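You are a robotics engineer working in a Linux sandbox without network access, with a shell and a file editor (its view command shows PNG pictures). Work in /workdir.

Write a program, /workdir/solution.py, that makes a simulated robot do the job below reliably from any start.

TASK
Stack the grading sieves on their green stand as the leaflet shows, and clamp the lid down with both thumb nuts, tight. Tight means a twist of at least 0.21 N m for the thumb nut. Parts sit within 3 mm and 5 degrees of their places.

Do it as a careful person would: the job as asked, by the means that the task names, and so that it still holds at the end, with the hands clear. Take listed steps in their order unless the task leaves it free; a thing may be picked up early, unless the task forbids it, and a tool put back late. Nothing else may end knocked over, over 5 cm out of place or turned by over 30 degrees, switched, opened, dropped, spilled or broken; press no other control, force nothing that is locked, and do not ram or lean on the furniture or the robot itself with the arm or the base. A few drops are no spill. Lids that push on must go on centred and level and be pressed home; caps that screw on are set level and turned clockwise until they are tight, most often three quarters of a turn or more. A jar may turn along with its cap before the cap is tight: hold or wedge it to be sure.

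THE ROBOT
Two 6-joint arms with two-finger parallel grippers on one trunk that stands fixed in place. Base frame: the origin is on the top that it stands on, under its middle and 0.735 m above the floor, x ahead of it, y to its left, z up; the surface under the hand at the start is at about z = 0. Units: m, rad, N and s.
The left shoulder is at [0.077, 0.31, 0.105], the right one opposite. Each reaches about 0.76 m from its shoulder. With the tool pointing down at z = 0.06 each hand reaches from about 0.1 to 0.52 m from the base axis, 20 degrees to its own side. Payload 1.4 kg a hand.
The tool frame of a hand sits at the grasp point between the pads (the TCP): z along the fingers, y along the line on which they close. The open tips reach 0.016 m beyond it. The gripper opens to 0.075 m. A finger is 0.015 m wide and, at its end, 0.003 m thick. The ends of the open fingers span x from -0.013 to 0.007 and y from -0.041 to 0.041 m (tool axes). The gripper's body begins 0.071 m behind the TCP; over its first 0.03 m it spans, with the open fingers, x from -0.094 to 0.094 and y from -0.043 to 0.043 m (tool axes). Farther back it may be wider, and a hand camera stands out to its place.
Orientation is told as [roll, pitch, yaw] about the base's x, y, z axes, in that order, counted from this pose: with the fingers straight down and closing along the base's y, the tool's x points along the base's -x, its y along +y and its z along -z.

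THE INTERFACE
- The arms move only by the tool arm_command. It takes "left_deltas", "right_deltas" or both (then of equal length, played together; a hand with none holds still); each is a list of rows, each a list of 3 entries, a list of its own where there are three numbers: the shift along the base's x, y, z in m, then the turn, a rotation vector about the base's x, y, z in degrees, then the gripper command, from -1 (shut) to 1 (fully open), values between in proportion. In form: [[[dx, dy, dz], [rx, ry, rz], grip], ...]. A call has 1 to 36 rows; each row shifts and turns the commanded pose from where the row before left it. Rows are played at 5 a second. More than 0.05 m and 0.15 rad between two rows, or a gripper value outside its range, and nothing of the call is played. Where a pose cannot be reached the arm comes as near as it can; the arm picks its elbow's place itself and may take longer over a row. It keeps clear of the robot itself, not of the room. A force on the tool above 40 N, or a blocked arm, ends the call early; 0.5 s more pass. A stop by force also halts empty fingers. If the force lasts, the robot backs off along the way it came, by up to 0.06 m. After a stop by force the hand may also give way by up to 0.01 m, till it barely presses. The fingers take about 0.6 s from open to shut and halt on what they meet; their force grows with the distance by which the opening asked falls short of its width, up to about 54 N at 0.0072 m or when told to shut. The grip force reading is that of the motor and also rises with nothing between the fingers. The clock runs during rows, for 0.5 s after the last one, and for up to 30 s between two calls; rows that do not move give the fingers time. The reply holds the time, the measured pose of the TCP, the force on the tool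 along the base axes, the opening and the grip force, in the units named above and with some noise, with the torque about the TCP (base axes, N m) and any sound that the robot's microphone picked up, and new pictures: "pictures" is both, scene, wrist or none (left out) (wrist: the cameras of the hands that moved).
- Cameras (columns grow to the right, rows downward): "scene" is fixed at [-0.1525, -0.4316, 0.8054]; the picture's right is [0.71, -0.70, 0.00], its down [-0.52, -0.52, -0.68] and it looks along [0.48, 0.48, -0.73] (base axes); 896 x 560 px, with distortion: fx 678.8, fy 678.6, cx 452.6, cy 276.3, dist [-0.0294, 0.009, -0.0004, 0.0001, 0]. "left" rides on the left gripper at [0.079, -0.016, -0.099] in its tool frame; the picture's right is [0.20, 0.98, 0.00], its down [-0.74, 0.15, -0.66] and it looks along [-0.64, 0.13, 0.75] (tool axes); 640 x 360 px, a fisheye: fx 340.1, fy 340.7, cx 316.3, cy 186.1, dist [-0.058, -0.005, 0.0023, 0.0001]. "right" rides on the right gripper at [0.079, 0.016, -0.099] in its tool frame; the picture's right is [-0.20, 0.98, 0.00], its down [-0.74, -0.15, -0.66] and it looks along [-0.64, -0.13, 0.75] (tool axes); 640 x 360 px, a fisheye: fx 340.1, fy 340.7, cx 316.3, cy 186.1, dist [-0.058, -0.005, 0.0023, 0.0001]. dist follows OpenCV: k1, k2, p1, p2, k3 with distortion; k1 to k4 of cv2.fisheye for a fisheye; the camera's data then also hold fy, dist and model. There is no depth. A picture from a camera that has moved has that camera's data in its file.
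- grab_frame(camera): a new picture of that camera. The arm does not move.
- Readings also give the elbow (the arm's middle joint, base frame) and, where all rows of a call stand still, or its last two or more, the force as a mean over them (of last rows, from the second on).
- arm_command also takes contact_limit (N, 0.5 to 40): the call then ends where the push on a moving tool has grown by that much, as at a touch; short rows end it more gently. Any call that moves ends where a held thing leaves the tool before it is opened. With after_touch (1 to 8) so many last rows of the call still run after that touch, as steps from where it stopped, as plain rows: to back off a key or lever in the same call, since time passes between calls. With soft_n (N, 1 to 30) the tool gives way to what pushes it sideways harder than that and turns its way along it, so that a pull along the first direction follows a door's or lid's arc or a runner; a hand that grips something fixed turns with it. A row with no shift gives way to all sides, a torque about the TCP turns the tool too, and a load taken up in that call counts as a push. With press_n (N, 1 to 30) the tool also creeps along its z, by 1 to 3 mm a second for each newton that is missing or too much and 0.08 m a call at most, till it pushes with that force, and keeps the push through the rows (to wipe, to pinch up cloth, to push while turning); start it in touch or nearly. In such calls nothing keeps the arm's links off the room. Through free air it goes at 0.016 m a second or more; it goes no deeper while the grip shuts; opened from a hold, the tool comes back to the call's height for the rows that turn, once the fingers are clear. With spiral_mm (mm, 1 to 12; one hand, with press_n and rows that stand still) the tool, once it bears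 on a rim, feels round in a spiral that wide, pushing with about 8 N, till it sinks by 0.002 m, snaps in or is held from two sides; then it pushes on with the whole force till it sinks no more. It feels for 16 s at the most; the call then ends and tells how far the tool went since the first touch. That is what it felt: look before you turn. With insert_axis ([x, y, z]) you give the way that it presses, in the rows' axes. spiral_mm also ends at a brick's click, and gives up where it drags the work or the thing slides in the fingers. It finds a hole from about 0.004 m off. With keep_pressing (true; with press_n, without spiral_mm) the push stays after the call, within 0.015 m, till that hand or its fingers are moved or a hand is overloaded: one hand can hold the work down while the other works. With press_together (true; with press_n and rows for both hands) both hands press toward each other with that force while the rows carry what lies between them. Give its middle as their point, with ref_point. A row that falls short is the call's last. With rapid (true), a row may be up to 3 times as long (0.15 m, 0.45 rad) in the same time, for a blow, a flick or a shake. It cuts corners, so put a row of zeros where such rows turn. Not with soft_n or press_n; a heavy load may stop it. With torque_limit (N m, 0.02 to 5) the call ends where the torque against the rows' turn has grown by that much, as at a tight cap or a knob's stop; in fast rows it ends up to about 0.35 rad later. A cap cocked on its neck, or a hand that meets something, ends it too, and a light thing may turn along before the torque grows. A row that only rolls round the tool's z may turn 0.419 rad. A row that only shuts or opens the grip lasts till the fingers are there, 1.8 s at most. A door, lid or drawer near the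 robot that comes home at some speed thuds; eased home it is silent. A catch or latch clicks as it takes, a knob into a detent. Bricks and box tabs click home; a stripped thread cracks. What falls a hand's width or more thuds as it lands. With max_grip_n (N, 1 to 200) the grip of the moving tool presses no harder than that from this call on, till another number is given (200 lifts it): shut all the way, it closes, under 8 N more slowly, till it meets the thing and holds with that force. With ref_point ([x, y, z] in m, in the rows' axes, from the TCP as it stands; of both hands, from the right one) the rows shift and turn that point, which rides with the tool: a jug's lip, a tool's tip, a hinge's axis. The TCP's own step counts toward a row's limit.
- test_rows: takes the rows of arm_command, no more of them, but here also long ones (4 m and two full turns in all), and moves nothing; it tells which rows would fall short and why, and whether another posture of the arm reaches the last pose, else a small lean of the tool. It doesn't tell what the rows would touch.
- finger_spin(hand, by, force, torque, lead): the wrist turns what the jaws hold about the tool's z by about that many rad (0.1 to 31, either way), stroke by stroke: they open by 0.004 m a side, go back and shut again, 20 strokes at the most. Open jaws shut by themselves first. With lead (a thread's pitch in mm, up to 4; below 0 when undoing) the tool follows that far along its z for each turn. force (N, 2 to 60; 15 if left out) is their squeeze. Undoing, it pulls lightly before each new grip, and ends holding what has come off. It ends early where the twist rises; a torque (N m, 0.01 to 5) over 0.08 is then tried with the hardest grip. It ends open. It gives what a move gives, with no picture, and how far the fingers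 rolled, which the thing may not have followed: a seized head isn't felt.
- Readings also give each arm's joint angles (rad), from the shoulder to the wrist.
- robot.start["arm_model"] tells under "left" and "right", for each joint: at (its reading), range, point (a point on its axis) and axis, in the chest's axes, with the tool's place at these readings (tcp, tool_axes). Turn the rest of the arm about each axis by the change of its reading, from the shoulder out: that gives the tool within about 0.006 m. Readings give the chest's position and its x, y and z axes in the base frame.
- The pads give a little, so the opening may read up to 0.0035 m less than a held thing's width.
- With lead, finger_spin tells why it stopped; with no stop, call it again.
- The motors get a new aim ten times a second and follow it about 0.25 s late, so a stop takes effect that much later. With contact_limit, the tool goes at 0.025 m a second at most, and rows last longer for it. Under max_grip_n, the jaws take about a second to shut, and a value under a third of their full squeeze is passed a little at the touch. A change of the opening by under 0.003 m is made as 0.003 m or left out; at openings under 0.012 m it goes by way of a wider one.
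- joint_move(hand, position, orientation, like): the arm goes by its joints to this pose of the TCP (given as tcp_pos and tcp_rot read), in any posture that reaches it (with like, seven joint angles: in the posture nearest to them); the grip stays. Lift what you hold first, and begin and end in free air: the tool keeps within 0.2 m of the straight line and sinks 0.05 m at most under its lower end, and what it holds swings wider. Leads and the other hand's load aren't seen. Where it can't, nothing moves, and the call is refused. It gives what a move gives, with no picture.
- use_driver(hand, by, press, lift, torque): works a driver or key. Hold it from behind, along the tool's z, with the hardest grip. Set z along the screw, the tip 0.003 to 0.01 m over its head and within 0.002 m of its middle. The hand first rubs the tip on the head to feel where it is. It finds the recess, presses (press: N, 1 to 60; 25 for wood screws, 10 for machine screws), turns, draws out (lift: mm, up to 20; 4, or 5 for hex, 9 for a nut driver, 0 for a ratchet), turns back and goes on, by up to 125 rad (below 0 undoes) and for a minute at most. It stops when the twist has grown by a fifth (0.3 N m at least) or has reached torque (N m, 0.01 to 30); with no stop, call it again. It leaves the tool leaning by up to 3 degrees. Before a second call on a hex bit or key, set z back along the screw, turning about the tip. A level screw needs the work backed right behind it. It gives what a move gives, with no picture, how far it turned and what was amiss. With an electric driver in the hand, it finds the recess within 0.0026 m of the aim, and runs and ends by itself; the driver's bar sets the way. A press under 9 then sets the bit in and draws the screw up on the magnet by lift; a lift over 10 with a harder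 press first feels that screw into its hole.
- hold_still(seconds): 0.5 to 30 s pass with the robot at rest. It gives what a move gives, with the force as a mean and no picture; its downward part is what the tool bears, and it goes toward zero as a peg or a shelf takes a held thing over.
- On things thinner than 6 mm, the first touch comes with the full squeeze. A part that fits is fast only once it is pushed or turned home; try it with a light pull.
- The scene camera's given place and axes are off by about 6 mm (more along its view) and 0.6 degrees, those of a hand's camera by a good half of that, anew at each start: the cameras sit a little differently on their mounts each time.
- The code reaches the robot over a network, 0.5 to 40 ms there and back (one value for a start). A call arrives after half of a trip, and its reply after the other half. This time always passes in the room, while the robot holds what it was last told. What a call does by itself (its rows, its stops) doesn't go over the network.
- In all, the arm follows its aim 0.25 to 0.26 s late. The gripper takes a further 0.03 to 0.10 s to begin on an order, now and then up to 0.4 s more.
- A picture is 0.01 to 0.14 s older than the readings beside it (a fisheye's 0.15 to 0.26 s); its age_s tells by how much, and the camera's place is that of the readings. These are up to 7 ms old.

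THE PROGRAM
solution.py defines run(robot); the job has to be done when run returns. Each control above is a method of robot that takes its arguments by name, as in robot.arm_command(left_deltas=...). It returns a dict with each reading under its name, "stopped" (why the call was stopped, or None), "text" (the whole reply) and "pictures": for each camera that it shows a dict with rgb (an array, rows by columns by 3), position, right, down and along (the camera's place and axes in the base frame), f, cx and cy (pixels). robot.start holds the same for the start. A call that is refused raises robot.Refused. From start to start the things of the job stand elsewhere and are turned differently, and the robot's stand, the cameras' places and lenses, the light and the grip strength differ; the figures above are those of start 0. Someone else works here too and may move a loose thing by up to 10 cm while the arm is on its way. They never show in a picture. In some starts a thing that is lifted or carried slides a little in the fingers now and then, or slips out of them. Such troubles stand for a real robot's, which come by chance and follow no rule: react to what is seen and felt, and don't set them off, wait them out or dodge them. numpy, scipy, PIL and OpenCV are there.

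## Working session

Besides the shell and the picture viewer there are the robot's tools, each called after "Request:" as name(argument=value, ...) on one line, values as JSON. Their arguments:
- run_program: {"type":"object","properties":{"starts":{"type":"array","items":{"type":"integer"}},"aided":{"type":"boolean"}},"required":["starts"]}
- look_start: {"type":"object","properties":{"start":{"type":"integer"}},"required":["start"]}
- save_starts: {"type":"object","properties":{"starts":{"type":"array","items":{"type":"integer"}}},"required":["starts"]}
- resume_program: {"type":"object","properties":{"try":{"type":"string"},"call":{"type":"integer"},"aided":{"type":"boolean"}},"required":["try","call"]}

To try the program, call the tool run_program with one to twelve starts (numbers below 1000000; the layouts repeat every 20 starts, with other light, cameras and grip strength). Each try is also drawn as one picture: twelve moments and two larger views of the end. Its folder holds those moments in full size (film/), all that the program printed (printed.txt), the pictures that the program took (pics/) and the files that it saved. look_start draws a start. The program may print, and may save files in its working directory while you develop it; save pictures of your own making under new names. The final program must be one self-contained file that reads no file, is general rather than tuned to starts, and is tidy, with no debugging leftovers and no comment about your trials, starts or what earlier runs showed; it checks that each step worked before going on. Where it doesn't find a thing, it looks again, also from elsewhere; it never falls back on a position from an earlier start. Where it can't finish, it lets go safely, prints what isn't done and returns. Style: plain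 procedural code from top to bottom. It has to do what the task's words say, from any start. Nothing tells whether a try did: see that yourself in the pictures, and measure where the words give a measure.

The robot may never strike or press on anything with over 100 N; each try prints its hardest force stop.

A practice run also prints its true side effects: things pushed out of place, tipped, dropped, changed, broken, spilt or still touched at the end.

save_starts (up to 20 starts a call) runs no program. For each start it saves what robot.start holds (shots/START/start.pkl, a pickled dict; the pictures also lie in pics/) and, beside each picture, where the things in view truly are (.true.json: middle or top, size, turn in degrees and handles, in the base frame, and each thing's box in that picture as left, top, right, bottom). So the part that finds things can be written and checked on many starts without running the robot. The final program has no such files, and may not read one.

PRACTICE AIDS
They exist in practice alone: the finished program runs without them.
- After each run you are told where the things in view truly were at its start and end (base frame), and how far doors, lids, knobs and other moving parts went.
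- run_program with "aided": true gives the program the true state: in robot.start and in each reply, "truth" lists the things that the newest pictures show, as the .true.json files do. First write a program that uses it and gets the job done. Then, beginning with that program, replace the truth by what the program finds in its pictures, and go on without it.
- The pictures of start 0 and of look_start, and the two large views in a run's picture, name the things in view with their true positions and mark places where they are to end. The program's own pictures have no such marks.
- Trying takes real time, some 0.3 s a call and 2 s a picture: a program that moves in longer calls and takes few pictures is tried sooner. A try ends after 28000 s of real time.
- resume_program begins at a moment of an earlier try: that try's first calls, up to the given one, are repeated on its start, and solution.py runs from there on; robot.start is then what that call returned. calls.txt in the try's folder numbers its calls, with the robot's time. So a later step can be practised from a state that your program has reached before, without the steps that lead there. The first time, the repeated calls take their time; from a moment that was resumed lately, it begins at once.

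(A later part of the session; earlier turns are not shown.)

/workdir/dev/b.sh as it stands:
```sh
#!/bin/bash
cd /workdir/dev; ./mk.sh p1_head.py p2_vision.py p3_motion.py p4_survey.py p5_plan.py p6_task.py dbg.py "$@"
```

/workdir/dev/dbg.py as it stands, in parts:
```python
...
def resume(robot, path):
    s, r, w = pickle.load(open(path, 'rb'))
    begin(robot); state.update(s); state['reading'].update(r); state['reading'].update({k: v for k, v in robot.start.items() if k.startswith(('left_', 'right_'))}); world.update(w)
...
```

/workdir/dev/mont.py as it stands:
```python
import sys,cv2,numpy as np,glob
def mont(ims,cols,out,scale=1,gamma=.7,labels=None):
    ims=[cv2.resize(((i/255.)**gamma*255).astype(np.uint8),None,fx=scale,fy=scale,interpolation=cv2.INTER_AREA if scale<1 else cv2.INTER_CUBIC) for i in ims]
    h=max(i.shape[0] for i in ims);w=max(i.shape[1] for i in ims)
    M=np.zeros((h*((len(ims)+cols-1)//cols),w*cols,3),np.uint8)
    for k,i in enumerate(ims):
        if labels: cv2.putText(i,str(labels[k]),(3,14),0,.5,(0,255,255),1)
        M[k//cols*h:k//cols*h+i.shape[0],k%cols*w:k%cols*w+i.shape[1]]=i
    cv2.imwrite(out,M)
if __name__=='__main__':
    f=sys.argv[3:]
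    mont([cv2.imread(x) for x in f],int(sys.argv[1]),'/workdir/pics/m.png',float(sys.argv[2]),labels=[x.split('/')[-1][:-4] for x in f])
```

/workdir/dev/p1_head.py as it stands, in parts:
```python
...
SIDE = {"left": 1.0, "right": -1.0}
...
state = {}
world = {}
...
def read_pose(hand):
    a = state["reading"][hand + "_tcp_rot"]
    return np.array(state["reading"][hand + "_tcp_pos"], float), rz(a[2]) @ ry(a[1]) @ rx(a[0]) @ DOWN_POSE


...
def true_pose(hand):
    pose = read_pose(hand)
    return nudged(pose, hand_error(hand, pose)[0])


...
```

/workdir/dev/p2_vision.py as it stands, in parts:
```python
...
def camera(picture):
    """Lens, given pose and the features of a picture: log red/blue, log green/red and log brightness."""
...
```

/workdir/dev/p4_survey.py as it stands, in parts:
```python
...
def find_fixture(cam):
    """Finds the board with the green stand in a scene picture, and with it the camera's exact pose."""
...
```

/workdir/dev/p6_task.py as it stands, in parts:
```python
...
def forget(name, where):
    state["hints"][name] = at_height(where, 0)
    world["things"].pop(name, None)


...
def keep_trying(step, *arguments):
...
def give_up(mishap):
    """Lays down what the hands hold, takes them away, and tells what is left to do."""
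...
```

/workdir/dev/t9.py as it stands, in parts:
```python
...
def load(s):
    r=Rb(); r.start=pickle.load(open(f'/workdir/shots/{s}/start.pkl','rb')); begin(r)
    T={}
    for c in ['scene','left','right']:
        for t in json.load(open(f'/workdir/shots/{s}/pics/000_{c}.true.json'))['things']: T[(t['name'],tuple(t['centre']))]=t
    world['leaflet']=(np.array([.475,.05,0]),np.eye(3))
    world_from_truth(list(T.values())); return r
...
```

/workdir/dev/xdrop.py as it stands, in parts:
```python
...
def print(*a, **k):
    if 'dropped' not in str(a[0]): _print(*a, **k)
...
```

Request:
run_program(starts=[512], aided=true)

```text
start 512: the program ran to its end; ended at 800 s after 541 calls; force stops 0; side effects: none; picture: runs/041_start512/film.png
truly, at the start (base frame, m): catch pan middle [0.231, 0.026, 0.03], turned -90.0 degrees; fine sieve middle [0.404, 0.519, 0.03], turned 138.0 degrees; medium sieve middle [0.269, -0.202, 0.03], turned -63.0 degrees; coarse sieve middle [0.229, 0.466, 0.03], turned 75.0 degrees; clamp lid middle [0.391, -0.009, 0.03], turned -78.0 degrees; thumb nut middle [0.358, 0.394, 0.018], turned 2.0 degrees; thumb nut middle [0.461, 0.355, 0.01], turned 28.0 degrees; sieve work board middle [0.301, 0.196, 0.005], turned -90.0 degrees; sieve stand middle [0.341, 0.196, 0.101], turned -90.0 degrees; sieve leaflet middle [0.573, 0.075, 0.133], turned -91.0 degrees
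truly, at the end (base frame, m): catch pan middle [0.342, 0.197, 0.048], turned -101.0 degrees; fine sieve middle [0.341, 0.197, 0.082], turned 15.0 degrees; medium sieve middle [0.342, 0.197, 0.116], turned -33.0 degrees; coarse sieve middle [0.342, 0.197, 0.15], turned -36.0 degrees; clamp lid middle [0.341, 0.196, 0.183], turned -90.0 degrees; thumb nut middle [0.341, 0.126, 0.189], turned -122.0 degrees; thumb nut middle [0.341, 0.266, 0.189], turned 54.0 degrees; sieve work board middle [0.301, 0.196, 0.005], turned -90.0 degrees; sieve stand middle [0.341, 0.196, 0.101], turned -90.0 degrees
c459 The grader is stacked and both nuts are tight.
c459 ! calls 459 looks 80 real 1210 s
```

```bash
cd /workdir; ls runs/040_start512/pics/*.png | tail -56 | head -14 | xargs -n1 basename | tr '\n' ' '; awk '$1>322 && $1<372' runs/040_start512/calls.txt | cut -d' ' -f1,2,4 | tr '\n' ';'; grep -n ">> start_nut" -A8 runs/041_start512/trace.txt | tail -9 | cut -c1-150
```

```text
342_left.png 349_left.png 352_left.png 355_left.png 359_left.png 366_scene.png 369_left.png 372_left.png 375_left.png 376_scene.png 380_left.png 383_left.png 384_scene.png 387_left.png 323 441.0 arm_command;324 442.4 arm_command;325 444.0 arm_command;326 444.9 arm_command;327 445.0 grab_frame;328 447.6 arm_command;329 448.7 hold_still;330 448.7 grab_frame;331 451.4 arm_command;332 452.4 hold_still;333 452.5 grab_frame;334 455.4 arm_command;335 456.5 hold_still;336 456.5 grab_frame;337 457.5 grab_frame;338 459.8 arm_command;339 460.8 hold_still;340 461.9 hold_still;341 461.9 grab_frame;342 464.6 arm_command;343 465.7 hold_still;344 465.7 grab_frame;345 466.7 grab_frame;346 468.8 arm_command;347 469.8 hold_still;348 469.8 grab_frame;349 472.8 arm_command;350 473.9 hold_still;351 473.9 grab_frame;352 474.8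 grab_frame;353 476.7 arm_command;354 477.7 hold_still;355 477.8 grab_frame;356 480.4 arm_command;357 481.4 hold_still;358 481.4 grab_frame;359 484.4 arm_command;360 485.4 hold_still;361 486.5 hold_still;362 486.5 grab_frame;363 487.7 grab_frame;364 489.6 arm_command;365 490.6 hold_still;366 490.6 grab_frame;367 493.0 arm_command;368 494.1 hold_still;369 494.1 grab_frame;370 497.5 arm_command;371 498.5 hold_still;141:>> start_nut c257 t429.0 second nut
142->> find c257 t429.0 second nut
143->> study_nut c257 t429.0 second nut
144->> look_at c257 t429.0
145-   look56 c259 l ok d [-0.  -1.4  1.6] [-0.1 -0.2 -0.2] sd [0.4 0.9 0.4] board:55/0.96 plate:21/1.00 seat:2/1.00 pan:9/1.00 fine:4/0.25
146-   nut 11 0.87 80 [451.9 353.6   0.6]<yaw -0 tilt 11>
147-   plan second nut {rating: 0.59, hand: left, grip: [-4.3  0.  21.2]<yaw -0 tilt 140>, axes: <yaw 38 tilt 140>, rod: 1, last: -62.15}
148->> pick c259 t437.4 second nut
149-   look57 c261 l ok d [-0.5  0.  -0.4] [-0.   0.1  0. ] sd [0.6 1.1 0.6] board:42/1.00 second nut:81/0.95 | second nut [451.5 354.    1.1] tilt 10
```

```bash
cd /workdir/dev && python3 - <<'EOF'
import pickle
L=pickle.load(open('/workdir/runs/041_start512/log.pkl','rb'))
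s=L[60]['snap']; print(s[0]['held']['left'] and s[0]['held']['left'][0], s[2]['rods'], list(s[2]['things']), s[0]['t'])
s=L[58]['snap']; print(s[0]['held'], s[2]['rods'], list(s[2]['things']))
pickle.dump(s,open('s512.pkl','wb'))
EOF
cat > xres2.py <<'EOF'
def _run(robot):
    import json
    resume(robot, '/workdir/dev/s512.pkl')
    f = '/workdir/runs/040_start512/pics/000_scene.png'
    p = json.load(open(f[:-4] + '.json')); p['rgb'] = cv2.imread(f)[..., ::-1].copy()
    kept = dict(world); assert find_fixture(camera(p)); world.update(kept)
    state['aim'] = {hand: read_pose(hand) for hand in SIDE}
    forget('second nut', true_pose('left')[0])
    try:
        keep_trying(clamp)
        for hand in SIDE:
            keep_trying(park, hand)
        print("The grader is stacked and both nuts are tight.")
    except Mishap as mishap:
        give_up(mishap)
EOF
./b.sh xres2.py
```

```text
second nut {-1: 'first nut'} ['pan', 'fine', 'medium', 'coarse', 'lid', 'first nut'] 463.0
{'left': None, 'right': None} {-1: 'first nut'} ['pan', 'fine', 'medium', 'coarse', 'lid', 'first nut', 'second nut']
```

Request:
resume_program(try="040_start512", call=326, aided=true)

```text
start 512: the program ran to its end; ended at 1007 s after 258 calls; force stops 0; side effects: none; picture: runs/042_start512/film.png
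truly, at the start (base frame, m): catch pan middle [0.231, 0.026, 0.03], turned -90.0 degrees; fine sieve middle [0.404, 0.519, 0.03], turned 138.0 degrees; medium sieve middle [0.269, -0.202, 0.03], turned -63.0 degrees; coarse sieve middle [0.229, 0.466, 0.03], turned 75.0 degrees; clamp lid middle [0.391, -0.009, 0.03], turned -78.0 degrees; thumb nut middle [0.358, 0.394, 0.018], turned 2.0 degrees; thumb nut middle [0.461, 0.355, 0.01], turned 28.0 degrees; sieve work board middle [0.301, 0.196, 0.005], turned -90.0 degrees; sieve stand middle [0.341, 0.196, 0.101], turned -90.0 degrees; sieve leaflet middle [0.573, 0.075, 0.133], turned -91.0 degrees
truly, at the end (base frame, m): catch pan middle [0.342, 0.196, 0.048], turned -106.0 degrees; fine sieve middle [0.342, 0.196, 0.082], turned 17.0 degrees; medium sieve middle [0.342, 0.196, 0.116], turned -15.0 degrees; coarse sieve middle [0.341, 0.196, 0.15], turned -27.0 degrees; clamp lid middle [0.341, 0.196, 0.183], turned -90.0 degrees; thumb nut middle [0.341, 0.126, 0.191], turned -106.0 degrees; thumb nut middle [0.476, 0.359, 0.015], turned 93.0 degrees; sieve stand middle [0.341, 0.196, 0.101], turned -90.0 degrees; sieve work board middle [0.301, 0.196, 0.005], turned -90.0 degrees; sieve leaflet middle [0.581, 0.124, 0.133], turned -89.0 degrees
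c303 Trying again: the second nut is nowhere to be seen.
c309 Trying again: the second nut is not where it was.
c313 Trying again: the second nut is not where it was.
c317 Trying again: the second nut is not where it was.
c364 Trying again: the second nut is not where it was.
c385 Trying again: the second nut is not where it was.
c389 Trying again: the second nut is not where it was.
c427 Trying again: the second nut is not where it was.
c431 Trying again: the second nut is not where it was.
c439 Trying again: the second nut is not where it was.
c443 Trying again: the second nut is not where it was.
c445 Traceback (most recent call last):
  File "solution.py", line 1950, in run
    try: _run(robot)
         ~~~~^^^^^^^
  File "solution.py", line 1963, in _run
    keep_trying(clamp)
    ~~~~~~~~~~~^^^^^^^
  File "solution.py", line 1824, in keep_trying
    return step(*arguments)
  File "solution.py", line 1792, in clamp
    start_nut(name)
    ~~~~~~~~~^^^^^^
  File "solution.py", line 1934, in g
    r = fn(*a, **k)
  File "solution.py", line 1660, in start_nut
    plan = fetch(name)
  File "solution.py", line 1619, in fetch
    find(name)
    ~~~~^^^^^^
  File "solution.py", line 1934, in g
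    r = fn(*a, **k)
  File "solution.py", line 1419, in find
    survey(view)
    ~~~~~~^^^^^^
  File "solution.py", line 1191, in survey
    find_nuts(view)
    ~~~~~~~~~^^^^^^
  File "solution.py", line 1178, in find_nuts
    quality, points, pose = fit_nut(view, name, point)
                            ~~~~~~~^^^^^^^^^^^^^^^^^^^
  File "solution.py", line 1152, in fit_nut
    fits += [fit_thing(view, name, pose, [spread, spread, 0.001, 0.12, 0.12, 0]) for pose in poses]
             ~~~~~~~~~^^^^^^^^^^^^^^^^^^^^^^^^^^^^^^^^^^^^^^^^^^^^^^^^^^^^^^^^^^
  File "solution.py", line 1025, in fit_thing
    fit = fit_edges(view["cam"], model, np.zeros(len(loose)), np.diag(np.square(spreads)[loose]), view["mask"])
  File "solution.py", line 439, in fit_edges
    J = np.stack([((pixels_at(x + 1e-6 * e) - u) * normals).sum(1) / 1e-6 for e in np.eye(len(x))], 1)
                    ~~~~~~~~~~~~~~~~~~~~~~~~^~~
ValueError: operands could not be broadcast together with shapes (94,2) (100,2) 

c445 ! calls 445 looks 67 real 618 s
```

```bash
cd /workdir/runs/042_start512; grep -v "^>> \(look_at\|recover\|start_nut\|find\)" trace.txt | sed 's/ sd \[[^]]*\]//; s/ \(seat\|tips\|pan\|fine\|medium\|coarse\|lid\|rods\):[0-9]*\/[0-9.]*//g' | cut -c1-130 | head -96
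```

```text
>> run_down c264 t447.4 -1
   look0 c266 l ok d [ 0.7  2.  -0.2] [-0.3 -0.1 -0.3] board:57/0.98 plate:47/0.94
   nut 84 0.71 77 [459.6 357.6  12.4]<yaw 1 tilt 84>
   look1 c268 l ok d [-0.5 -0.2 -0.3] [ 0.  -0.2 -0.1] board:64/0.97 plate:26/0.46
   nut 86 0.69 76 [459.6 357.6  12.9]<yaw 1 tilt 86>
   look2 c271 l ok d [0.9 1.4 0.1] [-0.3 -0.1  0. ] board:93/0.94 plate:73/0.85
   nut 87 0.83 82 [459.7 357.3  12.7]<yaw 2 tilt 87>
   look3 c273 l LOST d [ 0.2 -0.3 -0.1] [-0.  0. -0.] board:15/1.00
   look4 c275 l ok d [ 0.6 -1.  -0.1] [-0.   0.  -0.1] board:38/1.00
   look5 c278 r ok d [ 0.7 -0.  -1.1] [-1.1  0.2 -0.1] board:105/0.99 plate:85/0.95
   nut 51 0.85 10 [388.5 399.9  15.8]<yaw -108 tilt 51>
   look6 c281 l ok d [ 0.  -0.7 -0.9] [-0.  -0.   0.1] board:59/1.00
   look7 c283 r ok d [-0.  -0.9  1.1] [ 0.2 -0.2 -0. ] board:65/0.97 plate:82/0.98
   nut 87 0.45 57 [ 531.4 -105.7   14.5]<yaw 72 tilt 87>
   look8 c287 l LOST d [-0.  0.  0.] [0. 0. 0.] 
   look9 c290 r ok d [ 0.2 -0.2 -1.1] [-0.1 -0.1  0.1] board:107/0.98 plate:80/1.00
   look10 c292 r ok d [-1.2 -1.4 -1.1] [-0.9  0.3  0.4] board:73/0.97 plate:61/0.97
   nut 88 0.70 21 [461.1 352.2  13.7]<yaw -1 tilt 88>
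   look11 c294 r ok d [0.2 1.8 0.2] [0.1 0.1 0.3] board:63/0.98 plate:37/1.00
   nut 49 0.68 26 [466.9 363.9   6.2]<yaw 0 tilt 49>
   look12 c298 l ok d [ 2.6 -0.2 -5. ] [0.4 0.2 0.1] board:58/1.00
   nut 90 0.49 49 [ 554.9 -110.3   14.2]<yaw -108 tilt 90>
   look13 c301 r LOST d [-0. -0.  0.] [ 0.  0. -0.] 
   look14 c303 r ok d [ 0.5 -0.5  0.4] [-0.1 -0.2 -0. ] board:29/1.00
Trying again: the second nut is nowhere to be seen.
>> run_down c303 t566.6 -1
   look15 c306 l ok d [-0.2  0.8  0.6] [0.  0.  0.1] board:58/0.97 plate:75/0.87
   nut 84 0.78 70 [459.3 356.7  12.6]<yaw 2 tilt 84>
>> study_nut c306 t574.4 second nut
   look16 c309 l ok d [-1.2 -0.4  0.4] [-0.1 -0.   0. ] board:50/1.00 plate:18/1.00
   nut 90 0.86 99 [461.8 356.9  13.1]<yaw 2 tilt 90>
Trying again: the second nut is not where it was.
>> run_down c309 t579.8 -1
   look17 c311 l ok d [0.  0.2 0.3] [-0.1  0.1 -0.2] board:57/0.98 plate:28/0.89
   nut 84 0.77 74 [459.4 358.   12.5]<yaw 2 tilt 84>
>> study_nut c311 t584.2 second nut
   look18 c313 l ok d [ 0.1 -0.3  0.1] [-0.  -0.1  0. ] board:52/0.98 plate:27/0.96
   nut 89 0.83 100 [461.4 356.5  13.1]<yaw 2 tilt 89>
Trying again: the second nut is not where it was.
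>> run_down c313 t588.3 -1
   look19 c315 l ok d [ 0.2  0.1 -0. ] [-0. -0. -0.] board:57/0.98 plate:27/0.85
   nut 85 0.75 76 [459.3 358.   12.5]<yaw 1 tilt 85>
>> study_nut c315 t592.6 second nut
   look20 c317 l ok d [-0.1 -0.2  0.1] [ 0. -0. -0.] board:52/0.98 plate:26/0.96
   nut 89 0.84 100 [461.7 356.1  12.8]<yaw 1 tilt 89>
Trying again: the second nut is not where it was.
>> run_down c317 t596.7 -1
   look21 c320 l ok d [ 0.8 -0.9 -0.3] [-0.2 -0.  -0.4] board:64/0.97 plate:76/0.84
   nut 84 0.79 79 [461.2 356.4  12. ]<yaw 2 tilt 84>
   look22 c323 l ok d [ 0.1  0.7 -0.6] [-0.   0.1  0. ] board:59/0.98 plate:83/0.83
   nut 83 0.72 70 [459.9 356.4  12.2]<yaw 2 tilt 83>
   look23 c326 r ok d [ 0.1 -0.7  0.3] [ 0.   0.  -0.2] board:98/0.97 plate:79/0.97
   nut 91 0.65 52 [464.2 359.6  14.2]<yaw 36 tilt 91>
   look24 c329 l LOST d [-0.5  0.4  0.4] [0.1 0.  0. ] board:15/1.00
   look25 c332 l ok d [ 0.4 -0.7  0.2] [-0.1 -0.   0.1] board:44/1.00
   look26 c335 r ok d [ 0.3 -1.2 -0.9] [-0.2  0.1 -0. ] board:97/1.00 plate:83/0.99
   look27 c339 l ok d [-0.3  0.2 -0.1] [ 0.  -0.   0.1] board:54/1.00
   look28 c342 r ok d [-0.6  0.1  0.1] [-0.   0.1  0.2] board:61/1.00 plate:82/0.98
   look29 c345 l LOST d [ 0. -0.  0.] [ 0.  0. -0.] 
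   look30 c347 l ok d [-1.  -1.  -2.4] [ 0.2 -0.1  0.1] board:77/0.99 plate:53/0.89
   look31 c351 r ok d [ 1.2 -0.4 -0.2] [ 0.1 -0.  -0.2] board:67/0.99 plate:69/0.97
   nut 90 0.66 35 [466.6 362.3  14.2]<yaw 2 tilt 90>
   look32 c353 r ok d [-0.2  0.3  0. ] [0.  0.  0.2] board:63/0.98 plate:38/1.00
   nut 90 0.65 30 [463.5 365.4  14.4]<yaw -35 tilt 90>
   look33 c358 l ok d [ 1.2  0.7 -1.3] [ 0.2 -0.2  0.2] board:55/1.00
   look34 c362 r LOST d [-0.1  0.   0. ] [-0.  0. -0.] 
   nut 82 0.56 52 [526.  -85.7  12.7]<yaw 108 tilt 82>
>> study_nut c362 t742.6 second nut
   look35 c364 r ok d [ 1.3 -1.4  0.9] [ 0.1 -0.  -0.3] board:76/1.00 plate:57/0.84
Trying again: the second nut is not where it was.
>> run_down c364 t748.8 -1
   look36 c366 r ok d [ 0.3 -0.5  0.5] [-0.   0.1 -0.1] board:58/1.00 plate:22/1.00
   nut 54 0.49 56 [567.9 -58.2   6.9]<yaw 72 tilt 54>
   nut 88 0.75 16 [467.  370.1  13.8]<yaw -34 tilt 88>
   look37 c368 r ok d [-0.3  0.  -0.2] [-0.1 -0.1  0. ] board:64/0.97 plate:82/0.98
   look38 c370 r ok d [-0.1  0.2 -0.1] [-0.2 -0.1  0.1] board:38/1.00
   nut 88 0.49 57 [545.6 -69.9  13.8]<yaw 74 tilt 88>
   look39 c372 r LOST d [-0.  0. -0.] [0. 0. 0.] 
   look40 c376 l ok d [-0.   0.6  0.2] [-0.1 -0.   0.1] board:94/0.94 plate:71/0.87
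   nut 87 0.77 81 [459.4 357.2  12.9]<yaw 2 tilt 87>
   look41 c379 r ok d [ 0.3 -0.  -0.1] [ 0.1 -0.   0.2] board:85/0.99 plate:63/0.84
   look42 c382 l ok d [-0.1 -0.5 -0.3] [-0.1  0.  -0. ] board:57/1.00
   nut 87 0.62 48 [564.8 -66.5  13.6]<yaw -105 tilt 87>
>> study_nut c382 t809.6 second nut
   look43 c385 r ok d [ 0.9 -1.   0.3] [-0.   0.  -0.1] board:71/0.99 plate:57/0.86
   nut 93 0.65 39 [457.4 366.3  14.8]<yaw -0 tilt 93>
Trying again: the second nut is not where it was.
>> run_down c385 t826.1 -1
>> study_nut c385 t826.1 second nut
   look44 c389 l ok d [-0.   0.1  0.1] [-0.  0.  0.] board:54/0.98 plate:27/0.85
   nut 89 0.81 99 [461.4 355.9  13.1]<yaw 1 tilt 89>
Trying again: the second nut is not where it was.
>> run_down c389 t839.1 -1
   look45 c391 l ok d [ 0.9 -0.7  0.4] [-0.  -0.1 -0.2] board:81/0.99 plate:71/0.97
   nut 94 0.68 74 [460.4 354.1  14.9]<yaw 2 tilt 94>
   look46 c393 l ok d [-0.5  1.2 -0.1] [-0.  -0.   0.2] board:64/0.97 plate:26/0.58
```

View /workdir/runs/042_start512/film.png

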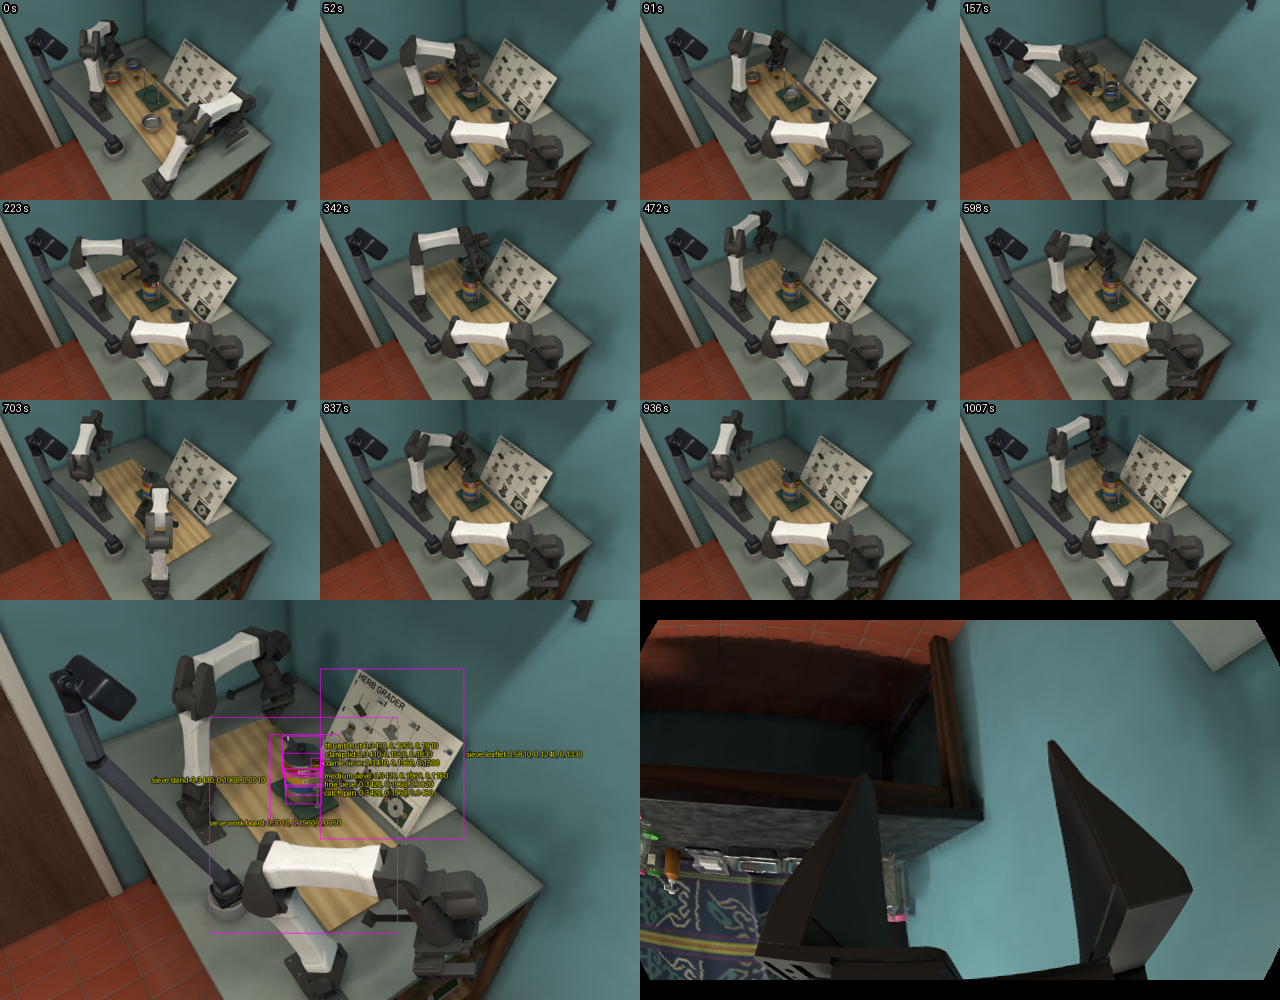

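```bash
cd /workdir/dev; ls; wc -l p*.py; cat b.sh; cat xres2.py; cat ol.py
```

```text
b.sh
base.py
bundle.py
cam.py
cams0.pkl
cams1.pkl
crop.py
dbg.py
devlib.py
e1.py
e10.py
e11.py
e2.py
e3.py
e4.py
e5.py
e6.py
e7.py
e8.py
e9.py
final.py
fit0.py
keep
kin0.py
mk.sh
mont.py
nutcases.pkl
nutres0.pkl
nutres1.pkl
off.py
ol.py
p1_head.py
p2_old.py
p2_vision.py
p3_motion.py
p4_survey.py
p5_old.py
p5_plan.py
p6_task.py
replay.py
s332.pkl
s402.pkl
s410.pkl
s512.pkl
stats.py
sub.py
t1.py
t10.py
t11.py
t12.py
t13.py
t14.py
t15.py
t16.py
t17.py
t18.py
t19.py
t2.py
t20.py
t21.py
t22.py
t23.py
t3.py
t30.py
t31.py
t32.py
t33.py
t34.py
t35.py
t36.py
t37.py
t4.py
t40.py
t41.py
t42.py
t43.py
t44.py
t5.py
t6.py
t7.py
t8.py
t9.py
tidy1.py
x332.py
x409.py
xchk.py
xdrop.py
xres.py
xres2.py
xtw.py
   231 p1_head.py
   389 p2_old.py
   433 p2_vision.py
   280 p3_motion.py
   247 p4_survey.py
    80 p5_old.py
   175 p5_plan.py
   494 p6_task.py
  2329 total
#!/bin/bash
cd /workdir/dev; ./mk.sh p1_head.py p2_vision.py p3_motion.py p4_survey.py p5_plan.py p6_task.py dbg.py "$@"
def _run(robot):
    import json
    resume(robot, '/workdir/dev/s512.pkl')
    f = '/workdir/runs/040_start512/pics/000_scene.png'
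    p = json.load(open(f[:-4] + '.json')); p['rgb'] = cv2.imread(f)[..., ::-1].copy()
    kept = dict(world); assert find_fixture(camera(p)); world.update(kept)
    state['aim'] = {hand: read_pose(hand) for hand in SIDE}
    forget('second nut', true_pose('left')[0])
    try:
        keep_trying(clamp)
        for hand in SIDE:
            keep_trying(park, hand)
        print("The grader is stacked and both nuts are tight.")
    except Mishap as mishap:
        give_up(mishap)
import sys,json,glob,os
for f in ('p1_head','p2_vision','p3_motion'): exec(open(f'/workdir/dev/{f}.py').read())
for f in ('p4_survey','p5_plan','p6_task'):
    if os.path.exists(f'/workdir/dev/{f}.py'): exec(open(f'/workdir/dev/{f}.py').read())
raw_look=look
exec(open('/workdir/dev/dbg.py').read().split('#RUNTIME')[0])
from mont import mont
def loadpic(f):
    p=json.load(open(f[:-4]+'.json')); p['rgb']=cv2.imread(f)[...,::-1].copy(); return p
def loadlog(d):
    L=pickle.load(open(d+'/log.pkl','rb'))
    fs=sorted([f for f in glob.glob(d+'/pics/*.png') if 'scene' not in f and '/000_' not in f],key=lambda f:int(os.path.basename(f).split('_')[0]))
    for e,f in zip(L,fs[-len(L):]): e['pic']['rgb']=cv2.imread(f)[...,::-1].copy(); e['file']=f
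    return L
def restore(e):
    s,r,w=copy.deepcopy(e['snap']);state.clear();state.update(s);state['reading']=r;world.clear();world.update(w)
def rundir(n): return glob.glob(f'/workdir/runs/{int(n):03d}_*')[0]
```

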